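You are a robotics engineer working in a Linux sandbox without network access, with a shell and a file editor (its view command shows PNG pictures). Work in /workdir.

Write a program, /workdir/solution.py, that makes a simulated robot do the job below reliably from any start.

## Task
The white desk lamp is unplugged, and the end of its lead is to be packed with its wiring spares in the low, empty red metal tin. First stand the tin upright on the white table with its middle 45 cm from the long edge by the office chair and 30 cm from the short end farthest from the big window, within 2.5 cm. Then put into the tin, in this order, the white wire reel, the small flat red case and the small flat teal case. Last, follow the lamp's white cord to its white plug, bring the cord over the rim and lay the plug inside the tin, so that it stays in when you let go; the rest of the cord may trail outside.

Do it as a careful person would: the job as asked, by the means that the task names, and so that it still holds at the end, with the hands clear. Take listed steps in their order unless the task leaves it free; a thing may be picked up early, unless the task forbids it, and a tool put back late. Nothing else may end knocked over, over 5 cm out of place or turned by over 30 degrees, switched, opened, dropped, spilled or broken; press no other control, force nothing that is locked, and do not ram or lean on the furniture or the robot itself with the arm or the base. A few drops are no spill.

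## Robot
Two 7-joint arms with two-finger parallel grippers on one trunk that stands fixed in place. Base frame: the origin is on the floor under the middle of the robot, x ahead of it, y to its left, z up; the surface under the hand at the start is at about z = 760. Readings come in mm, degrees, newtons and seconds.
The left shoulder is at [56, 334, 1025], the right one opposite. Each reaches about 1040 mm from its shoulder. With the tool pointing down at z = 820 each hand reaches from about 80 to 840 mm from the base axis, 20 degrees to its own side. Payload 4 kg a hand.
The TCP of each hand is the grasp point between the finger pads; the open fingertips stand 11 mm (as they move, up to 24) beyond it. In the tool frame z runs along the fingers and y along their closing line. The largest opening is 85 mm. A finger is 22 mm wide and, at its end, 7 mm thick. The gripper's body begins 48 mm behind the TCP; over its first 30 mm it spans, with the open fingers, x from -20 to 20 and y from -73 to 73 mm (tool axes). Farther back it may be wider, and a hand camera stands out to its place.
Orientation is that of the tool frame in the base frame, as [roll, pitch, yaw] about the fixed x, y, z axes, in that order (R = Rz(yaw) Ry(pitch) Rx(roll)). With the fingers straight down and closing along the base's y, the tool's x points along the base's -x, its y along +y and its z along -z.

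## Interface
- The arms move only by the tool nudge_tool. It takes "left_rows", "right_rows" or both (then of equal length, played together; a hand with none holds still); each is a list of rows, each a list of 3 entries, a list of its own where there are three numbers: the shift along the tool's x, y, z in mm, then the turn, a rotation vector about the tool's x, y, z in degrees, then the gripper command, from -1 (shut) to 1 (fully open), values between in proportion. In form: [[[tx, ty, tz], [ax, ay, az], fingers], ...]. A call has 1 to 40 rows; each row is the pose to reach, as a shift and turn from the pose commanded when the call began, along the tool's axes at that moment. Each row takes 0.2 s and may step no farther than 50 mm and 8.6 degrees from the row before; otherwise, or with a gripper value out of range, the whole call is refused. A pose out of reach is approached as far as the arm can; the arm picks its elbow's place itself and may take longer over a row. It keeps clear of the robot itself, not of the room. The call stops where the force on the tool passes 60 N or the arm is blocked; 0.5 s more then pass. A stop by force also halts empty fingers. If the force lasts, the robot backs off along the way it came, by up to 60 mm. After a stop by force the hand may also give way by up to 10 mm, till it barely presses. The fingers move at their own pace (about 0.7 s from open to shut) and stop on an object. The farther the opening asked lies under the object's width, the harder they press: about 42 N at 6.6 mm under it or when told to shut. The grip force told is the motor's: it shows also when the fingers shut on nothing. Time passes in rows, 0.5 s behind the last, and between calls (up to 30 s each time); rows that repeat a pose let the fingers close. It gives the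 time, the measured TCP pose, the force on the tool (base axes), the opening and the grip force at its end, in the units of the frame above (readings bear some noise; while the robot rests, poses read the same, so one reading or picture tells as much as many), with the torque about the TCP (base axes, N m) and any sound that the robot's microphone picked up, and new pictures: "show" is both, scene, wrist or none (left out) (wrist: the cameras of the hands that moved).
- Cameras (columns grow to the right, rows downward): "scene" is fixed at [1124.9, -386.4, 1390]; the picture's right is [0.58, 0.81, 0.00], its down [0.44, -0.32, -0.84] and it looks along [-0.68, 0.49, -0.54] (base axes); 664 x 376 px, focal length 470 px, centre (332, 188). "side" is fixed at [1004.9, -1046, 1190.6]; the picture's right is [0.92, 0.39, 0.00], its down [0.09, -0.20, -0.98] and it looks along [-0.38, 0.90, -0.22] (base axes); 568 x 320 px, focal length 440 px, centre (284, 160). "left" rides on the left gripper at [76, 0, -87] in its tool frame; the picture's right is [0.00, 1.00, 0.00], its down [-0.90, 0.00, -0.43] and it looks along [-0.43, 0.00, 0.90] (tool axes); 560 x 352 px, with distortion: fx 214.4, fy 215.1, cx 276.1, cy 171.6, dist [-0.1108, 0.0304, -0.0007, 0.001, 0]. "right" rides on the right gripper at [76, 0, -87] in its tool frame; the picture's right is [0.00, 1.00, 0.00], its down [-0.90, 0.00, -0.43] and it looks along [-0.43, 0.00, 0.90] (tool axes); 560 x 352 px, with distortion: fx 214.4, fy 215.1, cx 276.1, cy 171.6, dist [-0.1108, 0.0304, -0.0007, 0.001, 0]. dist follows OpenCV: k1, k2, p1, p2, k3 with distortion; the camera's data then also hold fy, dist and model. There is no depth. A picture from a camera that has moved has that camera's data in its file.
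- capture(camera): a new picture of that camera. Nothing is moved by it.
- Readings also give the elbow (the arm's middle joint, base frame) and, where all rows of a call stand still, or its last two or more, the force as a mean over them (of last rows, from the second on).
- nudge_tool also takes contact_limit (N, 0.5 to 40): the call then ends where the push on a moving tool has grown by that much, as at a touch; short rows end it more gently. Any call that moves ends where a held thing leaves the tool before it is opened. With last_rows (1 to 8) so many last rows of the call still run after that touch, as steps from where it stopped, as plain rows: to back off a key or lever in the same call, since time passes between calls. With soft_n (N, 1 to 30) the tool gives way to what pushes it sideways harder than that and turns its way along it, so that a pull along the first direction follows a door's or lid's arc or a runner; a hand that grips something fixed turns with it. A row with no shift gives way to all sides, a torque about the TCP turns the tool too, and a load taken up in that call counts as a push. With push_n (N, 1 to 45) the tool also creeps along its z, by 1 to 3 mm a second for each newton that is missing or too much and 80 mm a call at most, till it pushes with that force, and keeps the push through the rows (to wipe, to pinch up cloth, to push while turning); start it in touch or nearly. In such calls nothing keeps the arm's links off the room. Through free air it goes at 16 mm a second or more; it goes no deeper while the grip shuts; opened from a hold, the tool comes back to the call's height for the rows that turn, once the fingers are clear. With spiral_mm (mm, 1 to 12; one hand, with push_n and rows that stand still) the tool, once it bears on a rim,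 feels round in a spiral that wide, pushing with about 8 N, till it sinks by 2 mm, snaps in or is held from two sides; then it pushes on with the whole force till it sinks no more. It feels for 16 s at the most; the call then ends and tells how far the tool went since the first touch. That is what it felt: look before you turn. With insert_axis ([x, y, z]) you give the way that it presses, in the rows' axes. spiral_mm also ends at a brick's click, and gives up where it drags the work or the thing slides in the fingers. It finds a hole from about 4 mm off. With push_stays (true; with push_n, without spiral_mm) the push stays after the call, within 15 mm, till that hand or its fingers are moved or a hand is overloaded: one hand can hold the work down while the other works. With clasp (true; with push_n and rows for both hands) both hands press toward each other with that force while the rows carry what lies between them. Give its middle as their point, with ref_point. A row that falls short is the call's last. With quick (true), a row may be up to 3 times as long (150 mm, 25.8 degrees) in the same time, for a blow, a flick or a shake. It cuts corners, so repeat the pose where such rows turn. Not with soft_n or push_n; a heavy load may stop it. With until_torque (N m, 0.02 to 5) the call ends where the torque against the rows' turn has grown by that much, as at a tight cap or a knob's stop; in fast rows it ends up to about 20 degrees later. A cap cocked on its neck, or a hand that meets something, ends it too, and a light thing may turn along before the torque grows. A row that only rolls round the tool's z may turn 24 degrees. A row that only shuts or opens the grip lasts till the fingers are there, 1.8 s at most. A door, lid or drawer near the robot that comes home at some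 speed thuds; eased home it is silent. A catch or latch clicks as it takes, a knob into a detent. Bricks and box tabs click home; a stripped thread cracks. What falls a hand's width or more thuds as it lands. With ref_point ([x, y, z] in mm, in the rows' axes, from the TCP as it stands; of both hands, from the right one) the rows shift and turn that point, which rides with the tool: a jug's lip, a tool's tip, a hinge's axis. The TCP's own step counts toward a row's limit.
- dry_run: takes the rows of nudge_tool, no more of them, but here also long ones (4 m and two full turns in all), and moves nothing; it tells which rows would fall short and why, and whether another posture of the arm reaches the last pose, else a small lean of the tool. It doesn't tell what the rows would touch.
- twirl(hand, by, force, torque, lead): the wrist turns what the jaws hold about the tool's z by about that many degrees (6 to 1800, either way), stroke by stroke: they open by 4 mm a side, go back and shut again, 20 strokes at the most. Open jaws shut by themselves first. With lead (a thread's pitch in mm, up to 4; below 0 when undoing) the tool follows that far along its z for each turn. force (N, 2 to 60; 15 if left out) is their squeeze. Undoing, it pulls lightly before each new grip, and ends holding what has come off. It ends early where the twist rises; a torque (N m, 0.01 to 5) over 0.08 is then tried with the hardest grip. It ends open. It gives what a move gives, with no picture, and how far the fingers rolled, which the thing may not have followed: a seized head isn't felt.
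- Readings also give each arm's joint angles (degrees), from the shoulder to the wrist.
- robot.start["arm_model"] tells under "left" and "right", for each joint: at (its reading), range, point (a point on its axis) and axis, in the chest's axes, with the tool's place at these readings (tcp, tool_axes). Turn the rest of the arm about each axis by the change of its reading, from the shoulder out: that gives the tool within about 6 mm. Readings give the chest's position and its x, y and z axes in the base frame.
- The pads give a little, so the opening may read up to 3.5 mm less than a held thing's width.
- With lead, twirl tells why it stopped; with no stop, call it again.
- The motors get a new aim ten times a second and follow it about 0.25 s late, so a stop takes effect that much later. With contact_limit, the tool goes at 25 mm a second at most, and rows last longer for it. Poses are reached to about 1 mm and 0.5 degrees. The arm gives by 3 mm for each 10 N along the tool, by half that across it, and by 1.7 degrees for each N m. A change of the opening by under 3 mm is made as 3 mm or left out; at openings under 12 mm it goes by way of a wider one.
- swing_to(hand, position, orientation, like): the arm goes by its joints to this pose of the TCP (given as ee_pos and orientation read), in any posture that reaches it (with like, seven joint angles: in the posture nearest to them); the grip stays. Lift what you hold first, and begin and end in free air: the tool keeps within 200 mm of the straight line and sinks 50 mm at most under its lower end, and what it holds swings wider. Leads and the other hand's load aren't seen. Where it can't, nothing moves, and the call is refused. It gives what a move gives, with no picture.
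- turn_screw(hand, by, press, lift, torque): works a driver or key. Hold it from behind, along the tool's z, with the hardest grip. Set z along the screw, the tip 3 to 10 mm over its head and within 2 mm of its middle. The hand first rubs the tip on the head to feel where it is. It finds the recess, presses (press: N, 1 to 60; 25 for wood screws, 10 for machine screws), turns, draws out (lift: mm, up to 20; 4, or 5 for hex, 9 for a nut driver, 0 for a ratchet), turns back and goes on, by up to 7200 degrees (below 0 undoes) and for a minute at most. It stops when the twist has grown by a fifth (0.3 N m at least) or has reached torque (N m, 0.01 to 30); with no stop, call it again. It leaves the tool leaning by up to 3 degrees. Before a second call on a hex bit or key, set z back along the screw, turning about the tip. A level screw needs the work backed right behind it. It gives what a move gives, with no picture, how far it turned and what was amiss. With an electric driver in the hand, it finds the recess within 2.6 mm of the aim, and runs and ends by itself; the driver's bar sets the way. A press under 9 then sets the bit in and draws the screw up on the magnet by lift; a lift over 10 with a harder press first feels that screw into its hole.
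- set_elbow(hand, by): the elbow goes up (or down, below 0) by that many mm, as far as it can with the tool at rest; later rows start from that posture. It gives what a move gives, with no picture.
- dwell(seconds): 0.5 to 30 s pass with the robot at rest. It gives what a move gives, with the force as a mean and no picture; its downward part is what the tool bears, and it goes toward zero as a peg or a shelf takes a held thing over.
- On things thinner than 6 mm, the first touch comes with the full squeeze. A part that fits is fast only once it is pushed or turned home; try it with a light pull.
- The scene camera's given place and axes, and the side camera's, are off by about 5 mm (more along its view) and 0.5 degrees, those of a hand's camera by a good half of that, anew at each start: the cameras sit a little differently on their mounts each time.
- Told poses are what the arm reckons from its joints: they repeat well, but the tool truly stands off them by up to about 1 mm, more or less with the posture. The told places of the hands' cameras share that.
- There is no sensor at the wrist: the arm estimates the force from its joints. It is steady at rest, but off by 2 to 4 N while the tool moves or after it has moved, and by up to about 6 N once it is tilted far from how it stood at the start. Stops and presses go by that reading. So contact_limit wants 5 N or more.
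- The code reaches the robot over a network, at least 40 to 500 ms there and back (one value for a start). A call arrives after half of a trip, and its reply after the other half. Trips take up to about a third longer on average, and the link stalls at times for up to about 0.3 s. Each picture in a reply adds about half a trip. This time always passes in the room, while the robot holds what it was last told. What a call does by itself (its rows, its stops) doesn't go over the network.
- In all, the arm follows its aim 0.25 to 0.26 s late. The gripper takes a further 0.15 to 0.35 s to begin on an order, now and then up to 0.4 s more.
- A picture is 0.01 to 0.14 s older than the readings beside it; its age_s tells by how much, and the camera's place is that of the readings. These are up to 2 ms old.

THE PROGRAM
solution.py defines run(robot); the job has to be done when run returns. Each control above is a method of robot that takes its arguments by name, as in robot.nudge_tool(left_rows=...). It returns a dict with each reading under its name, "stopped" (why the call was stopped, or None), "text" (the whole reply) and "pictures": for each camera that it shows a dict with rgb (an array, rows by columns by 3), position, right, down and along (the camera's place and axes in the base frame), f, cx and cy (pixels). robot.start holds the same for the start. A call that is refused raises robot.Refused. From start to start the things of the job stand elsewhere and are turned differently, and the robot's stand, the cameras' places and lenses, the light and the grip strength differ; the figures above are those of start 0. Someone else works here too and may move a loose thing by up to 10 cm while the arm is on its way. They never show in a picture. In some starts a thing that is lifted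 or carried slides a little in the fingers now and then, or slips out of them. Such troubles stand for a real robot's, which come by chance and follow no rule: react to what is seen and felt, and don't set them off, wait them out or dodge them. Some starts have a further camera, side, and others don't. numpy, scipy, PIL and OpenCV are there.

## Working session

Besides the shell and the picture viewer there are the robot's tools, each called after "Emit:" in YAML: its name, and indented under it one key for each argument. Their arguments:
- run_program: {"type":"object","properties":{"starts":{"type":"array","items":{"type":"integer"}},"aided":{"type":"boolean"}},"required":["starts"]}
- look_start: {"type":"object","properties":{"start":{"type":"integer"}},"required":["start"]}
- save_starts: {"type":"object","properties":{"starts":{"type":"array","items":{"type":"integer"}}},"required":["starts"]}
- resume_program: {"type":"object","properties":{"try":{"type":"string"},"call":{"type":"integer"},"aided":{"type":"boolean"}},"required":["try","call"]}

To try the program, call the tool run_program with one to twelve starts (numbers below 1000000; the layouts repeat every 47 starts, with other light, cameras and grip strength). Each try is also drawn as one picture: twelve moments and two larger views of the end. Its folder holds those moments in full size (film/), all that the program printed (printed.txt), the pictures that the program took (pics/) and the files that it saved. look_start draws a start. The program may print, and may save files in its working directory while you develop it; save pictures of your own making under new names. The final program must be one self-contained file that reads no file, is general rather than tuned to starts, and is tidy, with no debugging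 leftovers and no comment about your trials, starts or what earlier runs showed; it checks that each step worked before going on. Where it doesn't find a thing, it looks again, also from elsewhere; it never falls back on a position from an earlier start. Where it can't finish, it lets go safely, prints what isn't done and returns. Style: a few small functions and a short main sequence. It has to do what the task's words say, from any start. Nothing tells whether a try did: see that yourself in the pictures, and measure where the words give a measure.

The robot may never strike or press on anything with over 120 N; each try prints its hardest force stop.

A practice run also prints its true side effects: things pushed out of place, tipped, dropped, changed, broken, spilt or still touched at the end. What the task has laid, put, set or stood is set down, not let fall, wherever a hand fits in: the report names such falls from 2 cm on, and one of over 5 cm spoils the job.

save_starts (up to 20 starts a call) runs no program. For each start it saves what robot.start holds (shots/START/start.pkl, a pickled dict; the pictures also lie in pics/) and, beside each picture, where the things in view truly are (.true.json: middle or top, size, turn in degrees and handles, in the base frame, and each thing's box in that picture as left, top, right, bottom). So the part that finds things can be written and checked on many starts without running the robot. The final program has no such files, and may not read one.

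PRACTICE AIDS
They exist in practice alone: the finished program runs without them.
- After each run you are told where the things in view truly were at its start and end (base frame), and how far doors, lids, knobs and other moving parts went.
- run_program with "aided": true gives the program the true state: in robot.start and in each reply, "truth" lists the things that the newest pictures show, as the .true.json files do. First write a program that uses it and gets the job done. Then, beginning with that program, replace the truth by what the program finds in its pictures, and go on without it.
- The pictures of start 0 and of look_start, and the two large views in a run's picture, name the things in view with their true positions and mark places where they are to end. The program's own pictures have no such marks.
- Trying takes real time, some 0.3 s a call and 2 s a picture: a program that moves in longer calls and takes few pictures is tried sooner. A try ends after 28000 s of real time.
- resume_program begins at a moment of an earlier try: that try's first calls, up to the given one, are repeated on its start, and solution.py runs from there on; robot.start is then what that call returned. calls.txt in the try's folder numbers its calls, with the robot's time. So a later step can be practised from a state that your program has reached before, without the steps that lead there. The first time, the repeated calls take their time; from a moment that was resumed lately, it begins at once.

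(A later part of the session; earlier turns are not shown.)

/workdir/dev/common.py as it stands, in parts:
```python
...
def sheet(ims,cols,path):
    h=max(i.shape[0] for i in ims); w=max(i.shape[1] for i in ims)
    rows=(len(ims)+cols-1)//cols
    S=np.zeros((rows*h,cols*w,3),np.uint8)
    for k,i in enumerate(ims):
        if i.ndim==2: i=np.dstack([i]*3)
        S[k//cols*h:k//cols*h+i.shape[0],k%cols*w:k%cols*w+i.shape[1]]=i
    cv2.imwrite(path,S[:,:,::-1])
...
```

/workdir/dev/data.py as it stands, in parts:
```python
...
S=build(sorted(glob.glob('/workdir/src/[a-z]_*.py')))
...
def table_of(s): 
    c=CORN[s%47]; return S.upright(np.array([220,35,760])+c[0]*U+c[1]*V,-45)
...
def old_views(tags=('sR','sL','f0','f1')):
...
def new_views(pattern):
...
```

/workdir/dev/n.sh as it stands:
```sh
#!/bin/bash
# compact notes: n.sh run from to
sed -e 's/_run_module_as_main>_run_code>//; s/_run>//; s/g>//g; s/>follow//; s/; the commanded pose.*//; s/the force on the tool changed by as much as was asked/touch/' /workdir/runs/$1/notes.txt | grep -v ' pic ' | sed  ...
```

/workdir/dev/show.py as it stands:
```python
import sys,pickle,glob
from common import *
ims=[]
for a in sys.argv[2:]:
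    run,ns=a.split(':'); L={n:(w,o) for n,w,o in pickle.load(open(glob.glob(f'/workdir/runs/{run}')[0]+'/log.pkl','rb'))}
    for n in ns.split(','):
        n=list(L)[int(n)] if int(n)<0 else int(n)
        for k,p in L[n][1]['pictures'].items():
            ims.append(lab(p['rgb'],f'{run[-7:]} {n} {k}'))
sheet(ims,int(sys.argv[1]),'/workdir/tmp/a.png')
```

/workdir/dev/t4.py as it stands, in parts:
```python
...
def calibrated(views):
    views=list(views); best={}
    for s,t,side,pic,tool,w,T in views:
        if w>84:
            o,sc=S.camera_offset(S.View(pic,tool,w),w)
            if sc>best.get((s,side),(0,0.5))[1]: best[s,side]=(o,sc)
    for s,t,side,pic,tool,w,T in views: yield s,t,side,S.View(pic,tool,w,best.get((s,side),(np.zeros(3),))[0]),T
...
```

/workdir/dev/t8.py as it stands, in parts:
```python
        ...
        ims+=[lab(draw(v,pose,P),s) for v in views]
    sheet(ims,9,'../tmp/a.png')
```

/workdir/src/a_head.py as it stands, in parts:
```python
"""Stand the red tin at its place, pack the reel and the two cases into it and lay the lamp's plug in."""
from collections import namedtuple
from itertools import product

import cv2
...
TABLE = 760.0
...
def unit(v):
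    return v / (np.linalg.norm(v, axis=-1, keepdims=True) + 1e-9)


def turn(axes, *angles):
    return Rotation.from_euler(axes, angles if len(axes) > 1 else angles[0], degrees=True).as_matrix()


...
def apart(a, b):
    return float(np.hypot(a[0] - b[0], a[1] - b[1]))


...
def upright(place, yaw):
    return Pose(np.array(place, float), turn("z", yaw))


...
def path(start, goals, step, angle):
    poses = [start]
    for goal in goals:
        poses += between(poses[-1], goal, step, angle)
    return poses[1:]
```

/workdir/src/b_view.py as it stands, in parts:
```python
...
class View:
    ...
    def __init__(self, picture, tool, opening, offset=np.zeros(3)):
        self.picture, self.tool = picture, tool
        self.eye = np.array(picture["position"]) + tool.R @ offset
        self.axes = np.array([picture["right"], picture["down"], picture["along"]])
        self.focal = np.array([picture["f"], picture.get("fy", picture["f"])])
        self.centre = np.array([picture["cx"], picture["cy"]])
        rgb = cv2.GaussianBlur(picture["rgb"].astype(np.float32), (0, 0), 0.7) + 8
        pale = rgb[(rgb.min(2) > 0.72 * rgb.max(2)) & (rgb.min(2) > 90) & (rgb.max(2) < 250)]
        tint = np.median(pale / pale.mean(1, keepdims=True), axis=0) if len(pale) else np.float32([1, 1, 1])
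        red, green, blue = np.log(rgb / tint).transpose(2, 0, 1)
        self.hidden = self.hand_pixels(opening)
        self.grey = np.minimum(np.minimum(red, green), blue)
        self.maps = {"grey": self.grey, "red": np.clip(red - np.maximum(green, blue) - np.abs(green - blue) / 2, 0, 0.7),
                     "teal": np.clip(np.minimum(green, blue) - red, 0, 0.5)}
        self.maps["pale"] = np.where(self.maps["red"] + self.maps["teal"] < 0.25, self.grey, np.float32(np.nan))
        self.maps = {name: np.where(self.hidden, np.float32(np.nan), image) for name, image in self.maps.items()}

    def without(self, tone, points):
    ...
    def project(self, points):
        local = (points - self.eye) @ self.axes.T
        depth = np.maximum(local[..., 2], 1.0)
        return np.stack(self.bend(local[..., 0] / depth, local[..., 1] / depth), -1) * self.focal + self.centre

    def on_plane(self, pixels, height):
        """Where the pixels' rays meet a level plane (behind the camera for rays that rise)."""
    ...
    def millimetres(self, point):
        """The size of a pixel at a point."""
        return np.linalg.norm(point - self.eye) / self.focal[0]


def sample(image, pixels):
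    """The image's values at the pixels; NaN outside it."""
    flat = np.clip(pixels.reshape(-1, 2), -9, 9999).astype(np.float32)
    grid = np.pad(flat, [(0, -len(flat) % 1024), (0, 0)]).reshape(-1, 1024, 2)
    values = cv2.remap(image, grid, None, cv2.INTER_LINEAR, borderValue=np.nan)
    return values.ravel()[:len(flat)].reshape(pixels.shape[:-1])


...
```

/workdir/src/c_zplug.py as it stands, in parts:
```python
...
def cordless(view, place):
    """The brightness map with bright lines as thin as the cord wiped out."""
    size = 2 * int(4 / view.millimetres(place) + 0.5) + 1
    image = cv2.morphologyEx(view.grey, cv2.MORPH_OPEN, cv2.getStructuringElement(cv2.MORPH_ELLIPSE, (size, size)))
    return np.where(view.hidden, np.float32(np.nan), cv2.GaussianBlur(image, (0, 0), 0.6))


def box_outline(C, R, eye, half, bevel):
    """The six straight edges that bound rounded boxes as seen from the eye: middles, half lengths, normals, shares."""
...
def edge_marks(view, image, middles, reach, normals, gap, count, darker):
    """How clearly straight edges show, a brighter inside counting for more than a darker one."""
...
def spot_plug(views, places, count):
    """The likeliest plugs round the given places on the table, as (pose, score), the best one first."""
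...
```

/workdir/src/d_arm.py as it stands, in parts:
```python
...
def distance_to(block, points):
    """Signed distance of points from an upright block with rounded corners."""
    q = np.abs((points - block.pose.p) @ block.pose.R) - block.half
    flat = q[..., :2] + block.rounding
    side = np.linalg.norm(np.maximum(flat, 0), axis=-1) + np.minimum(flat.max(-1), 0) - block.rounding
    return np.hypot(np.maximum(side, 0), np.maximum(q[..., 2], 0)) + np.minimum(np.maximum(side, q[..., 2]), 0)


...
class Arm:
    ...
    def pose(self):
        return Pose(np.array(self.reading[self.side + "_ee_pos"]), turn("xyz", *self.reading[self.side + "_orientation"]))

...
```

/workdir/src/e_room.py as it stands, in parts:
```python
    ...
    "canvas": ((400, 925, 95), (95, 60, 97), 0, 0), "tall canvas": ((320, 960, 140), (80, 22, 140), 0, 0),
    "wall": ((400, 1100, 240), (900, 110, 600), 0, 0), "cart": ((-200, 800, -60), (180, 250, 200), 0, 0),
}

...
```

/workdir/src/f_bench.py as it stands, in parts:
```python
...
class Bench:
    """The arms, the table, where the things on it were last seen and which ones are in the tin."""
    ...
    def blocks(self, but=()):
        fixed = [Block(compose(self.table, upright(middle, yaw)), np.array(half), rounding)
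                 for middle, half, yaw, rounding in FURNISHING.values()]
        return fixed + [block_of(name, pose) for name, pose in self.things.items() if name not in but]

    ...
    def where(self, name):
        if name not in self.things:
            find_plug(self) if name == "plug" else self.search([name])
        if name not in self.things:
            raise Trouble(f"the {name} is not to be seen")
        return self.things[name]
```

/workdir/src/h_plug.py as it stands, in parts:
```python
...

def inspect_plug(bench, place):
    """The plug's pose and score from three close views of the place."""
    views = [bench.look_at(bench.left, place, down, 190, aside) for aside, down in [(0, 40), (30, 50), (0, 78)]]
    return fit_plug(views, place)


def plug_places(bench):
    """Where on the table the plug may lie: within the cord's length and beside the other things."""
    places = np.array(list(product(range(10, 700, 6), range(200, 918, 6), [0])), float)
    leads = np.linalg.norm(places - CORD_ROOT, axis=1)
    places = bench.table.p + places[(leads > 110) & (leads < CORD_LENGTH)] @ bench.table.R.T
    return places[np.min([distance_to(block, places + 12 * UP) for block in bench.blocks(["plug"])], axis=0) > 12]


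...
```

```bash
cd /workdir/dev && ./n.sh 006_start3 | grep -n -A22 'fetch_plug$' | head -24 | cut -c1-170; ./n.sh 006_start19 | grep -A28 'plug \[290' | cut -c1-170; grep -n ' pic ' ../runs/006_start3/notes.txt | sed -n 20,40p | cut -c1-90;  grep ' pic ' ../runs/006_start19/notes.txt | sed -n 18,30p | cut -c1-90
```

```text
114:>> fetch_plug
115->> plan_move plug
116-   plan ('left', 56, 14.0, [164.0, 601.0, 23.0])
117-86 fetch_plutake>travel>move l t 170.2 [955.9, 456.6, 823.4] [-179.4, -65.2, 31.2] F [1.9, 0.1, -4.5] w 85.1 0.0 [22, 84, 62, 54, -27, 8, -42]  
118-confirm_plug 2.3 [ 0.9 -0.1  0. ]
119-88 lay_plufetch_plutake>grip l t 172.5 [955.9, 456.2, 821.9] [-179.3, -65.0, 31.2] F [1.3, 0.7, -3.9] w 56.3 0.0 [22, 84, 62, 54, -27, 8, -42]  
120-89 lay_plufetch_plutake>move l t 173.8 [972.3, 467.4, 812.8] [179.7, -65.4, 32.0] F [1.6, 0.0, -4.6] w 56.3 0.1 [19, 87, 64, 48, -28, 10, -44]  
121-90 lay_plufetch_plutake>feel l t 176.4 [1004.9, 487.1, 794.8] [-179.9, -64.7, 31.7] F [-0.4, -0.5, -3.9] w 56.3 0.0 [12, 93, 70, 29, -28, 20, -50]  
122-confirm_plug 2.0 [1.4 0.4 0. ]
123-92 lay_plufetch_plutake>grip l t 178.8 [1005.2, 486.6, 795.0] [180.0, -64.8, 31.8] F [0.3, -1.2, -2.3] w 38.7 37.8 [12, 93, 70, 29, -28, 20, -51]  
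124-93 lay_plufetch_plutake>move l t 180.5 [1005.3, 487.3, 824.7] [179.9, -64.6, 31.8] F [-0.1, -1.1, -3.0] w 38.7 37.6 [12, 89, 67, 32, -28, 20, -46]  
125-94 fetch_pluset_down>travel>move l t 185.6 [770.0, 314.4, 819.7] [-179.4, -65.1, -8.7] F [-0.2, -3.2, -2.9] w 38.7 37.8 [-22, 62, -28, 108, 4, -47, 27]  
126-95 lay_plufetch_pluset_down>feel l t 188.0 [769.7, 314.4, 795.3] [179.8, -65.3, -7.9] F [0.6, -3.5, -0.7] w 38.4 37.3 [-22, 66, -28, 107, 6, -50, 26] stopped in row 6
127-96 lay_plufetch_pluset_down>let_go>grip l t 189.6 [768.8, 314.8, 795.1] [180.0, -64.9, -8.1] F [0.3, -3.6, -1.1] w 56.0 0.1 [-22, 65, -28, 107, 5, -49, 27]  
128-97 fetch_pluset_down>let_go>move l t 191.7 [719.0, 321.9, 818.2] [-179.9, -64.9, -8.1] F [1.3, -3.2, -1.9] w 56.0 0.2 [-25, 61, -28, 117, 6, -55, 26]  
129->> inspect_plug
130-98 inspect_plulook_at>travel>move l t 193.7 [715.9, 298.9, 810.3] [178.2, -75.6, 9.4] F [0.8, -3.1, -4.4] w 85.1 0.1 [-10, 71, -29, 117, -13, -86, 25]  
131-100 inspect_plulook_at>travel>move l t 196.6 [727.8, 275.5, 823.1] [-179.5, -65.8, 27.8] F [0.8, -0.5, -2.4] w 85.1 0.1 [0, 67, -38, 102, -51, -81, 37]  
132-102 inspect_plulook_at>travel>move l t 199.7 [748.0, 312.1, 853.9] [179.8, -37.3, -1.5] F [0.3, -2.3, -4.5] w 85.1 0.1 [-23, 52, -42, 93, -92, -27, 109]  
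133-   plug [182.1 636.8  22.3] boot 69.6 pitch -41.2 roll 12.1 up -0.7 score 105.2 err [-1.4 19.6 13.2]
134-TROUBLE the plug isn't as it was last seen
135->> recover
136->> lay_plug
--
   plug [290.1 351.7  32. ] boot 77.1 pitch -1.2 roll 0.1 up 1.0 score 180.2 err [1.1 0.2 1.5]
>> plan_move plug
   plan ('left', 56, 0.4, [133.0, 586.0, 32.0])
43 fetch_plutake>travel>move l t 82.7 [725.0, 72.3, 874.3] [180.0, -10.9, 33.8] F [-1.0, -0.4, 0.3] w 85.2 0.1 [12, 70, -59, 36, -116, -87, 104]  
confirm_plug 1.8 [ 0.9 -0.4  0. ]
45 stand_tin>fetch_plutake>grip l t 84.4 [725.2, 72.6, 874.6] [180.0, -11.0, 33.7] F [-1.4, -0.8, -0.1] w 56.5 0.1 [12, 70, -59, 36, -116, -87, 104]  
46 stand_tin>fetch_plutake>move l t 85.3 [728.3, 75.1, 851.9] [180.0, -11.0, 33.7] F [0.4, -0.9, -0.4] w 56.5 0.0 [12, 71, -58, 37, -116, -85, 103]  
47 stand_tin>fetch_plutake>feel l t 87.7 [735.0, 77.9, 810.1] [180.0, -11.0, 33.7] F [0.3, -0.3, -0.2] w 56.5 0.0 [11, 74, -58, 38, -114, -81, 102]  
confirm_plug 1.2 [-3.2 -2.2  0. ]
49 stand_tin>fetch_plutake>grip l t 89.8 [735.2, 78.6, 811.0] [-180.0, -11.0, 33.8] F [0.7, -1.0, 0.6] w 36.0 42.3 [11, 74, -58, 38, -114, -81, 102]  
50 stand_tin>fetch_plutake>move l t 91.2 [735.9, 79.0, 840.9] [-180.0, -11.0, 33.8] F [0.0, -0.5, -2.0] w 36.0 42.2 [12, 73, -58, 36, -115, -84, 104]  
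51 fetch_pluset_down>travel>move l t 93.5 [790.4, 354.8, 834.5] [179.9, -10.8, 33.7] F [-1.2, -1.0, 0.3] w 36.0 41.9 [-14, 73, -60, 39, -115, -80, 126]  
52 stand_tin>fetch_pluset_down>feel l t 95.4 [791.0, 356.9, 811.1] [-179.9, -10.9, 33.3] F [-0.5, -1.1, 0.7] w 36.0 42.0 [-14, 74, -60, 40, -114, -78, 125] stopped in row
53 stand_tin>fetch_pluset_down>let_go>grip l t 96.8 [791.0, 355.8, 810.8] [-179.9, -10.9, 33.3] F [-0.3, -1.9, 0.4] w 54.0 0.0 [-14, 74, -60, 40, -114, -78, 125]  
54 fetch_pluset_down>let_go>move l t 98.5 [782.4, 350.3, 865.3] [-180.0, -11.0, 33.3] F [0.9, -0.7, -0.3] w 54.0 0.0 [-14, 70, -61, 40, -116, -82, 125]  
>> inspect_plug
55 inspect_plulook_at>travel>move l t 102.4 [667.2, 352.5, 857.1] [179.9, -75.3, 1.9] F [2.7, -1.6, -0.7] w 84.8 0.0 [-33, 70, -41, 130, 2, -84, 41]  
57 inspect_plulook_at>travel>move l t 104.8 [736.0, 322.3, 842.0] [179.9, -57.7, 32.2] F [0.1, -0.9, 0.9] w 84.8 0.1 [-14, 68, -55, 99, -54, -81, 52]  
59 inspect_plulook_at>travel>move l t 107.2 [746.7, 355.8, 863.1] [-179.9, -37.5, 1.8] F [2.1, -0.8, -0.8] w 84.8 0.1 [-33, 57, -56, 93, -86, -38, 110]  
   plug [138.3 560.2  28.9] boot 207.0 pitch 2.7 roll -0.1 up 1.0 score 68.9 err [ 53.9 -19.9  -1.5]
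TROUBLE the plug isn't as it was last seen
>> recover
>> stand_tin
61 stand_tin>look_at>travel>move l t 109.5 [730.1, 165.7, 908.2] [-179.8, -45.4, -14.2] F [2.2, -1.2, -0.9] w 84.8 0.1 [-20, 54, -60, 98, -72, -38, 98]  
bare [0.6] 0.2
>> plan_move tin
   plan ('left', 34, 0.0, [300.0, 450.0, 0.0])
63 stand_tin>take>travel>move l t 112.5 [503.9, 185.9, 880.5] [-170.7, -15.2, -17.8] F [1.2, -0.7, -0.2] w 84.8 0.1 [-17, 44, -67, 111, -111, -60, 114]  
   fit tin 1 108 [544.9 237.3] err [ 1.9 -0.7] -0.0
119:75 pic ['left'] g>pack>g>check_tin>look_at>look
126:77 pic ['left'] lay_plug>where>g>find_plug>cord_views>look_at>look
128:79 pic ['left'] lay_plug>where>g>find_plug>cord_views>look_at>look
131:81 pic ['left'] where>g>find_plug>g>inspect_plug>look_at>look
133:83 pic ['left'] where>g>find_plug>g>inspect_plug>look_at>look
135:85 pic ['left'] where>g>find_plug>g>inspect_plug>look_at>look
143:87 pic ['left'] work>g>lay_plug>g>fetch_plug>take>look
148:91 pic ['left'] work>g>lay_plug>g>fetch_plug>take>look
158:99 pic ['left'] g>fetch_plug>reinspect_plug>g>inspect_plug>look_at>look
160:101 pic ['left'] g>fetch_plug>reinspect_plug>g>inspect_plug>look_at>look
162:103 pic ['left'] g>fetch_plug>reinspect_plug>g>inspect_plug>look_at>look
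169:105 pic ['left'] lay_plug>where>g>find_plug>cord_views>look_at>look
171:107 pic ['left'] lay_plug>where>g>find_plug>cord_views>look_at>look
174:109 pic ['left'] where>g>find_plug>g>inspect_plug>look_at>look
176:111 pic ['left'] where>g>find_plug>g>inspect_plug>look_at>look
178:113 pic ['left'] where>g>find_plug>g>inspect_plug>look_at>look
182:115 pic ['left'] where>g>find_plug>g>inspect_plug>look_at>look
184:117 pic ['left'] where>g>find_plug>g>inspect_plug>look_at>look
186:119 pic ['left'] where>g>find_plug>g>inspect_plug>look_at>look
190:121 pic ['left'] where>g>find_plug>g>inspect_plug>look_at>look
192:123 pic ['left'] where>g>find_plug>g>inspect_plug>look_at>look
36 pic ['left'] fetch_plug>where>g>find_plug>cord_views>look_at>look
38 pic ['left'] where>g>find_plug>g>inspect_plug>look_at>look
40 pic ['left'] where>g>find_plug>g>inspect_plug>look_at>look
42 pic ['left'] where>g>find_plug>g>inspect_plug>look_at>look
44 pic ['left'] work>g>stand_tin>g>fetch_plug>take>look
48 pic ['left'] work>g>stand_tin>g>fetch_plug>take>look
56 pic ['left'] g>fetch_plug>reinspect_plug>g>inspect_plug>look_at>look
58 pic ['left'] g>fetch_plug>reinspect_plug>g>inspect_plug>look_at>look
60 pic ['left'] g>fetch_plug>reinspect_plug>g>inspect_plug>look_at>look
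62 pic ['left'] work>g>stand_tin>look_at>look
64 pic ['left'] work>g>stand_tin>take>look
68 pic ['left'] work>g>stand_tin>take>look
76 pic ['left'] work>g>stand_tin>g>check_tin>look_at>look
```

```bash
cd /workdir/dev && python show.py 3 006_start3:87,91,99,103,105,113 006_start19:48,56,60,34,36 006_start0:92
```

```text
(no output)
```

View /workdir/tmp/a.png

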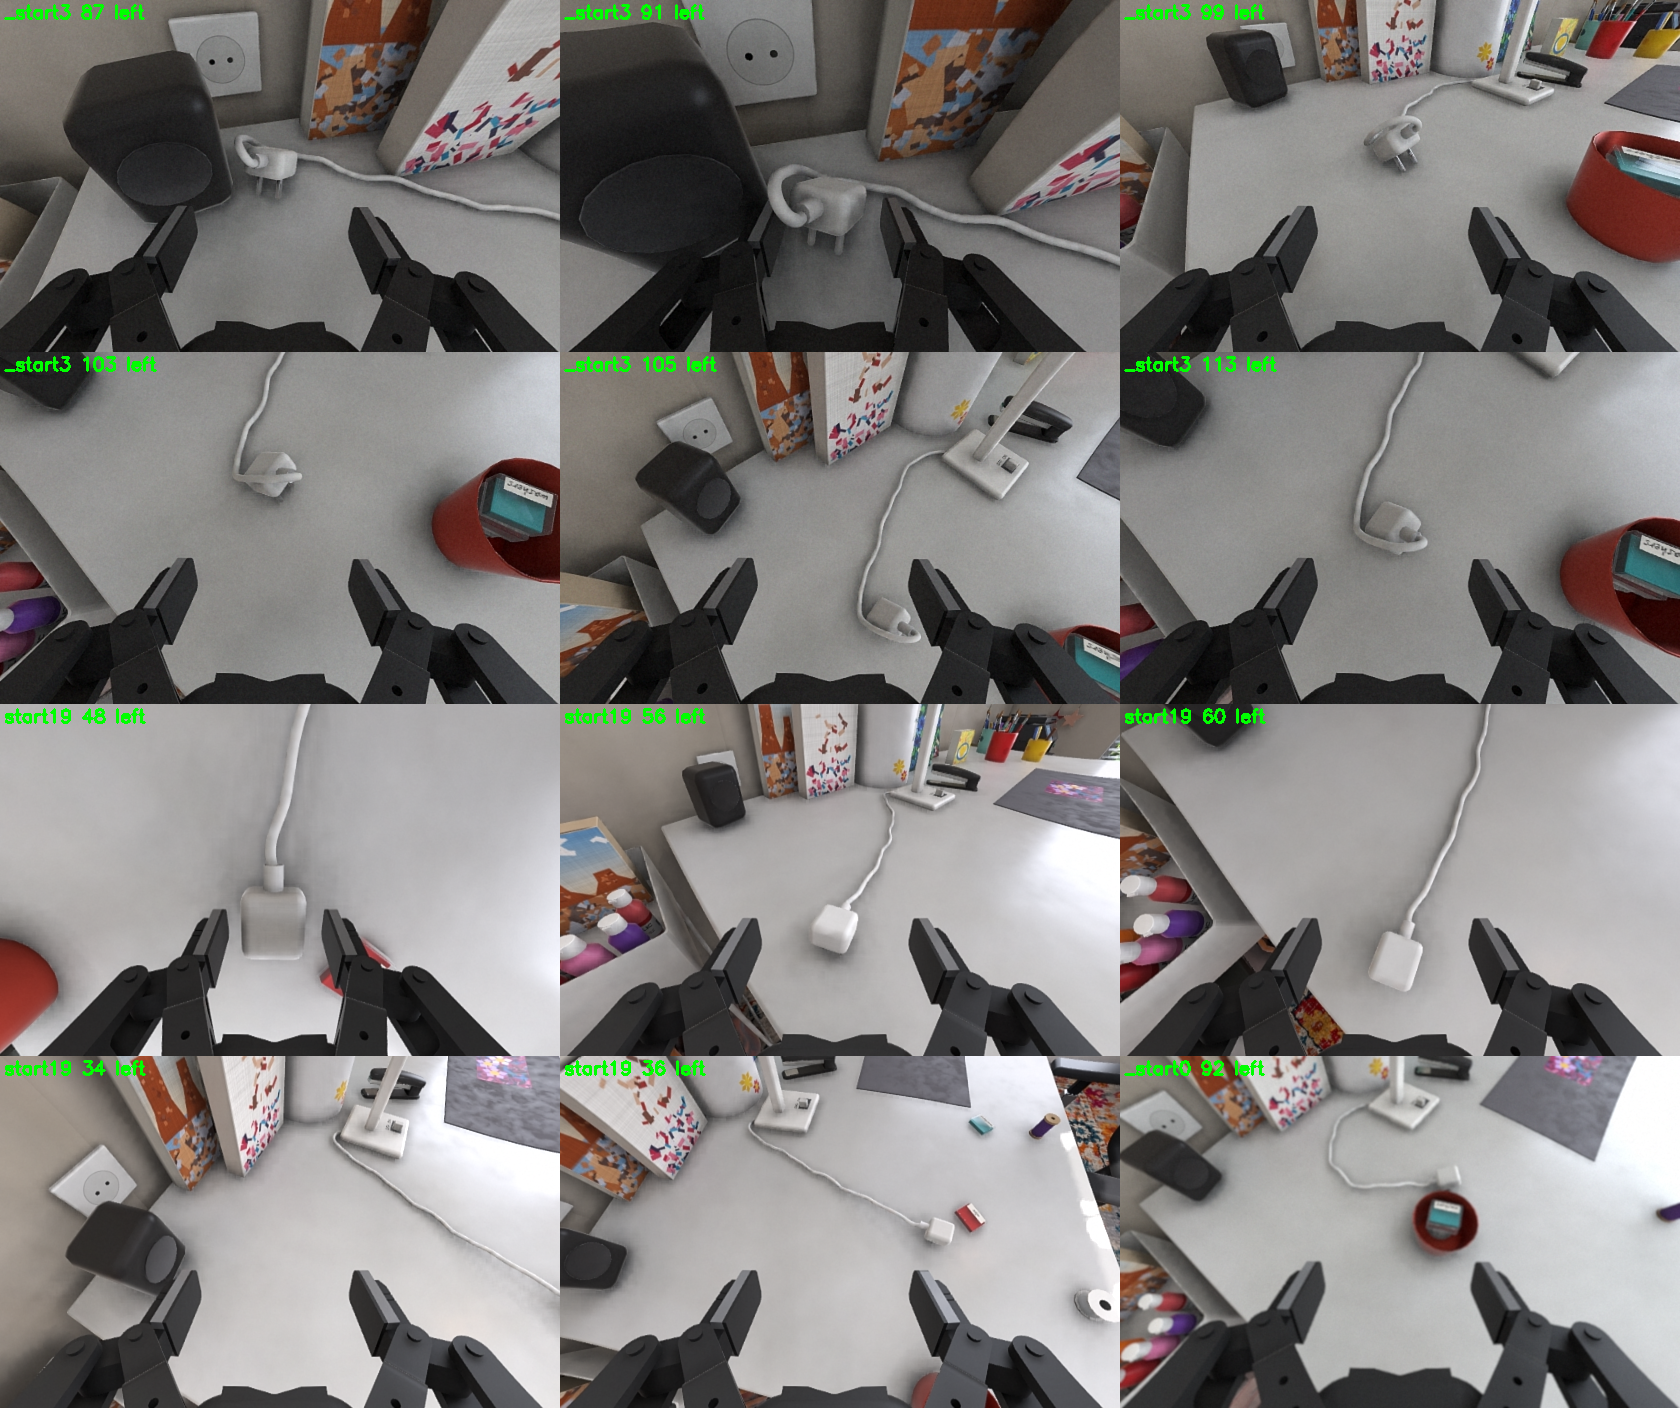

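```bash
cd /workdir/dev && cat > t15.py <<'E'
from t8 import *
ims=[]
for s,t,side,v,T in calibrated(old_views(('f0','f1'))):
    if s!=6: continue
    tab=table_of(s); u,w=np.meshgrid(np.arange(-50,900,1.25),np.arange(1050,100,-1.25))
    P=tab.p+np.stack([u,w,0*u],-1)@tab.R.T; m=v.project(P).astype(np.float32)
    im=cv2.remap(v.picture['rgb'],m[...,0],m[...,1],cv2.INTER_LINEAR)
    for k in range(0,1001,100):
        x=int((k+50)/1.25); y=int((1050-k)/1.25); im[:,x:x+1]=(0,255,0); im[y:y+1]=(0,255,0)
        cv2.putText(im,str(k),(x+2,750),0,.4,(255,0,0)); cv2.putText(im,str(k),(2,y-2),0,.4,(255,0,0))
    ims.append(im)
sheet(ims,2,'../tmp/a.png')
E
python t15.py
```

```text
(no output)
```

View /workdir/tmp/a.png

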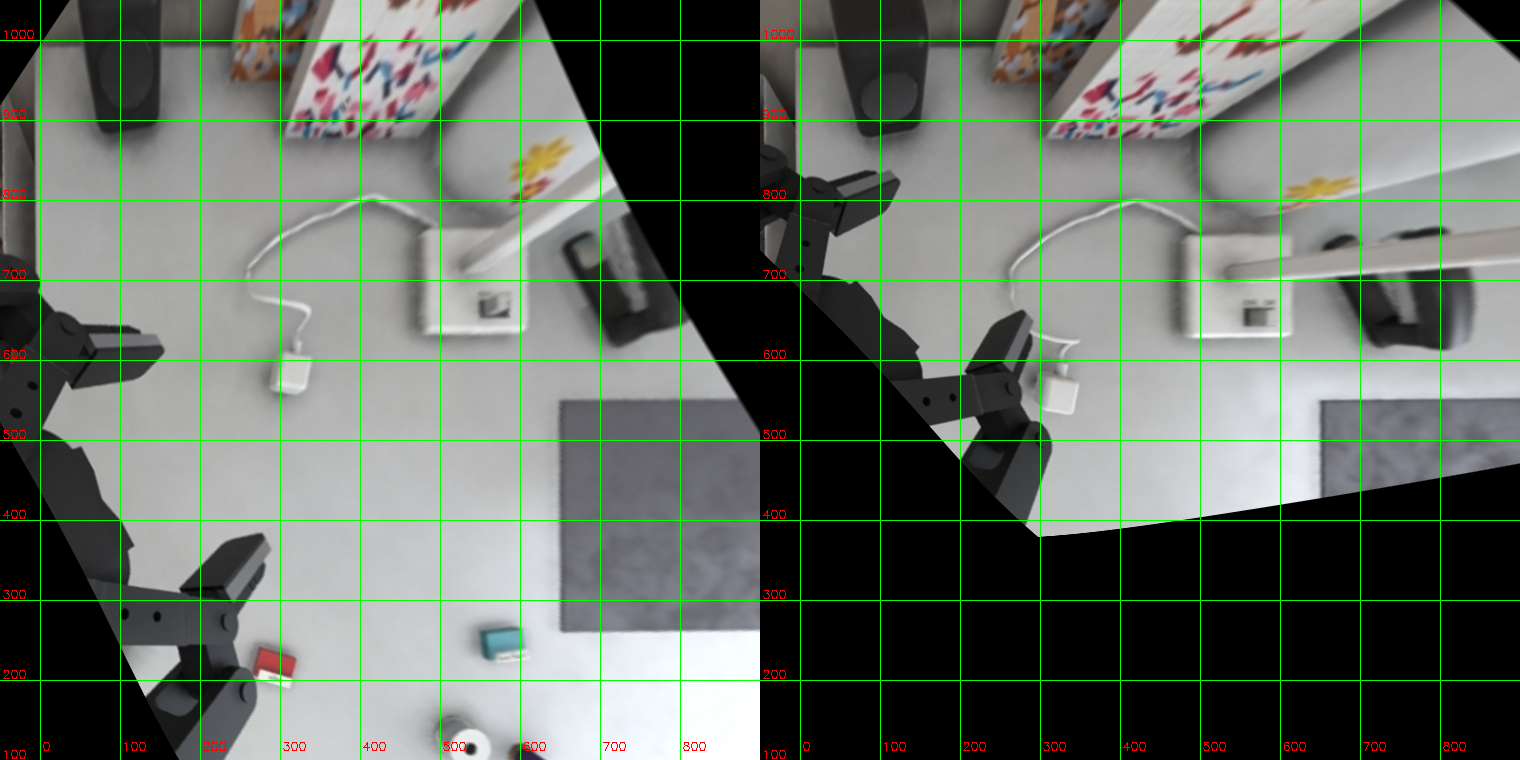

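```bash
cd /workdir && python - <<'E'
def sub(path,a,b):
    s=open(path).read(); assert a in s,(path,a); open(path,'w').write(s.replace(a,b))
sub('src/a_head.py','from collections import namedtuple\n','from collections import namedtuple\nfrom copy import copy\n')
sub('src/b_view.py','''        self.maps = {name: np.where(self.hidden, np.float32(np.nan), image) for name, image in self.maps.items()}
''','''        self.hide(self.hidden)

    def hide(self, pixels):
        self.hidden = self.hidden | pixels
        self.maps = {name: np.where(self.hidden, np.float32(np.nan), image) for name, image in self.maps.items()}
''')
sub('src/e_room.py','''"cart": ((-200, 800, -60), (180, 250, 200), 0, 0),''','''"cart": ((-200, 800, -60), (180, 250, 200), 0, 0),
    "mat": ((900, 405, -20), (252, 146, 20), 0, 0),''')
sub('src/h_plug.py','''def inspect_plug(''','''def bare_table(bench, view):
    """The view with all blanked that is known not to be the table, the cord or the plug."""
    rows, columns = view.hidden.shape
    pixels = np.stack(np.meshgrid(np.arange(1.5, columns, 4), np.arange(1.5, rows, 4)), -1)
    floor = view.on_plane(pixels, TABLE)
    known = (((floor - bench.table.p) @ bench.table.R)[..., :2].min(-1) < 10) | ((floor - view.eye) @ view.axes[2] < 0)
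    for block, height in product(bench.blocks(["plug"]), (0, 20, 40, 60, 80, 100, 140, 180)):
        if height < min(block.pose.p[2] + block.half[2] + 10, view.eye[2]) - TABLE:
            known |= distance_to(block, floor + (view.eye - floor) * height / (view.eye[2] - TABLE)) < 8
    view = copy(view)
    view.hide(cv2.resize(np.uint8(known), (columns, rows), interpolation=cv2.INTER_NEAREST) > 0)
    return view


def inspect_plug(''')
E
cd dev && cat > pd.py <<'E'
# plug data sets: (start, tag, views, truth dict)
from t8 import *
def psets(pattern='006*'):
    G=defaultdict(dict);TT={}
    far=[];close=[]
    for s,t,side,v,T in calibrated(old_views(('f0','f1','p0','p2','p3'))): G[s][t]=v; TT[s]=T
    for s in sorted(G):
        far.append((s,'old',[G[s]['f1'],G[s]['f0']],TT[s])); close.append((s,'old',[G[s][t] for t in('p2','p3','p0')],TT[s]))
    for d in sorted(glob.glob('/workdir/runs/'+pattern)):
        TA={}; run=[]; last=None
        for s,(n,who),side,v,T in calibrated(new_views(os.path.basename(d))):
            TA={**TA,**T}
            kind='far' if 'cord_views' in who else 'close' if 'inspect_plug' in who else None
            run=run+[v] if kind==last else [v]; last=kind
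            if kind=='far' and len(run)==2: far.append((s,n,run,TA)); last=None
            if kind=='close' and len(run)==3:
                c=np.array(TA['plug']['centre']); last=None
                if 'plug' in T and np.linalg.norm(run[-1].project(c)-[276,172])<90: close.append((s,n,run,TA))
    def uniq(L):
        out=[];seen=defaultdict(int)
        for x in L:
            k=(x[0],x[1]=='old',tuple(np.round(np.array(x[3]['plug']['centre'])/15)),tuple(np.round(np.array(x[3]['tin']['centre'])/50))); seen[k]+=1
            if seen[k]<=1: out.append(x)
        return out
    return uniq(far),uniq(close)
def bench_of(s,T):
    b=S.Bench.__new__(S.Bench); b.table=table_of(s); b.packed=[]
    b.things={n:S.upright([*T[n]['centre'][:2],760],T[n]['yaw']+90) for n in('tin',*S.SPARES) if n in T}; return b
E
cat > t16.py <<'E'
from pd import *
far,close=psets()
ims=[]
for s,n,V,T in far:
    b=bench_of(s,T); t0=time.time(); V2=[S.bare_table(b,v) for v in V]
    F=S.spot_plug(V2,S.plug_places(b),4)
    c=T['plug']['centre']
    tr=[sc for p,sc in F if S.apart(p.p,c)<25]; fa=[(round(float(sc),2),((p.p-b.table.p)@b.table.R)[:2].round().astype(int).tolist()) for p,sc in F if S.apart(p.p,c)>=25]
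    print(s,n,'true',np.round(tr[:1],2)*10,'false',fa[:2],round(time.time()-t0,1))
    if s in(0,1,3) and n=='old': ims+=[(v.picture['rgb']*np.where(v.hidden,.4,1)[...,None]).astype(np.uint8) for v in V2]
sheet(ims,2,'../tmp/a.png')
E
python t16.py
```

```text
0 old true [14.7] false [(0.83, [401, 783]), (0.78, [398, 783])] 1.8
1 old true [17.7] false [(1.08, [215, 873]), (0.9, [229, 832])] 1.6
2 old true [26.7] false [(0.99, [222, 846]), (0.89, [156, 827])] 1.8
3 old true [25.4] false [(1.15, [223, 860]), (1.13, [223, 854])] 1.6
4 old true [26.6] false [(1.06, [220, 852]), (0.99, [155, 826])] 1.8
6 old true [20.3] false [(0.78, [345, 781]), (0.72, [271, 708])] 1.6
7 old true [24.8] false [(0.91, [191, 892]), (0.83, [249, 871])] 1.6
9 old true [25.9] false [(1.28, [253, 858]), (1.27, [255, 876])] 1.8
10 old true [20.] false [(1.21, [382, 588]), (0.95, [381, 617])] 1.4
12 old true [21.5] false [(1.09, [188, 851]), (0.65, [241, 848])] 1.8
13 old true [22.4] false [(1.01, [160, 826]), (0.98, [160, 829])] 1.9
14 old true [24.7] false [(1.09, [219, 855]), (1.03, [221, 855])] 1.9
0 8 true [14.9] false [(0.85, [313, 692]), (0.83, [361, 553])] 1.7
0 92 true [11.6] false [(0.86, [311, 704]), (0.76, [354, 558])] 1.9
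19 8 true [] false [(1.15, [407, 653]), (0.91, [403, 629])] 1.5
19 172 true [] false [(0.99, [396, 669]), (0.8, [233, 567])] 1.6
2 8 true [26.7] false [(0.97, [223, 843]), (0.89, [672, 598])] 2.0
3 8 true [24.4] false [(1.09, [221, 858]), (1.07, [221, 857])] 1.7
3 79 true [25.1] false [(1.07, [221, 858]), (0.95, [179, 845])] 1.7
3 107 true [19.] false [(0.97, [416, 778]), (0.78, [229, 715])] 1.8
```

```bash
cd /workdir/dev && cat > t17.py <<'E'
from pd import *
import pickle
far,close=psets()
far=[(s,n,[S.bare_table(bench_of(s,T),v) for v in V],T,S.plug_places(bench_of(s,T))) for s,n,V,T in far]
def energy(view,place,mode):
    g=S.cordless(view,place) if 'c' in mode else view.maps['grey']
    sg=max(1.0,1.8/view.millimetres(place))
    g=cv2.GaussianBlur(g,(0,0),sg); gx,gy=cv2.Sobel(g,cv2.CV_32F,1,0)/8*sg,cv2.Sobel(g,cv2.CV_32F,0,1)/8*sg
    return gx,gy
for mode in('d0','d.5','d1','c',''):
  out=[]
  for s,n,V,T,P in far:
    C=np.repeat(P+28*S.UP,4,0); R=np.tile([S.turn('z',y) for y in(0,22,45,67)],(len(P),1,1)); c=np.array(T['plug']['centre'])
    near=np.linalg.norm((C-c)[:,:2],axis=1); best=(-9,)
    for v in V:
        m,r,nr,sh=S.box_outline(C,R,v.eye,S.PLUG_HALF,S.PLUG_BEVEL)
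        if mode.startswith('d'): k=S.edge_marks(v,S.cordless(v,P.mean(0)),m,r,nr,5.0,3,float(mode[1:]))
        else:
            gx,gy=energy(v,P.mean(0),mode); px=v.project(m); al=v.project(m+r)-px; nn=S.unit(al[...,::-1]*[1,-1])
            pts=px[:,:,None]+al[:,:,None]*np.array([-.7,0,.7])[:,None]
            xx,xy,yy=[cv2.GaussianBlur(x,(0,0),1.2) for x in(gx*gx,gx*gy,gy*gy)]
            e=S.sample(xx,pts)*nn[...,:1]**2+2*S.sample(xy,pts)*nn[...,:1]*nn[...,1:]+S.sample(yy,pts)*nn[...,1:]**2
            k=np.log1p(np.minimum(np.sqrt(np.maximum(np.nan_to_num(e),0)),.06)/.008).mean(2)
        sc=(np.sqrt(k)*sh).sum(1)**2
        best=max(best,(sc[near<22].max()/sc[near>55].max(),))
    out.append(best[0])
  print(mode,np.round(np.array(out)*10).astype(int))
print([(s,n) for s,n,*_ in far])
ims=[lab((v.picture['rgb']*np.where(v.hidden,.4,1)[...,None]).astype(np.uint8),(s,n)) for s,n,V,T,P in far if s==19 or (s,n) in[(1,'old')] for v in V]
sheet(ims,2,'../tmp/a.png')
E
python t17.py
```

```text
d0 [24 17 41 18 30 29 24 31 20 33 30 26 21 11  9  5 34 17 21 21]
d.5 [19 13 27 18 27 28 23 20 21 24 24 21 21 13  9  7 27 18 19 24]
d1 [13 12 23 20 20 21 16 17 15 18 17 19 13 10  7  6 21 21 20 19]
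c [14  5 17 17 13 23 23 13 19 19 18 14 15 13  1  1 17 12 14 21]
 [15  4 15 13 11 19 20 12 18 17 14 13 16 15  1  1 15 11 12 18]
[(0, 'old'), (1, 'old'), (2, 'old'), (3, 'old'), (4, 'old'), (6, 'old'), (7, 'old'), (9, 'old'), (10, 'old'), (12, 'old'), (13, 'old'), (14, 'old'), (0, 8), (0, 92), (19, 8), (19, 172), (2, 8), (3, 8), (3, 79), (3, 107)]
```

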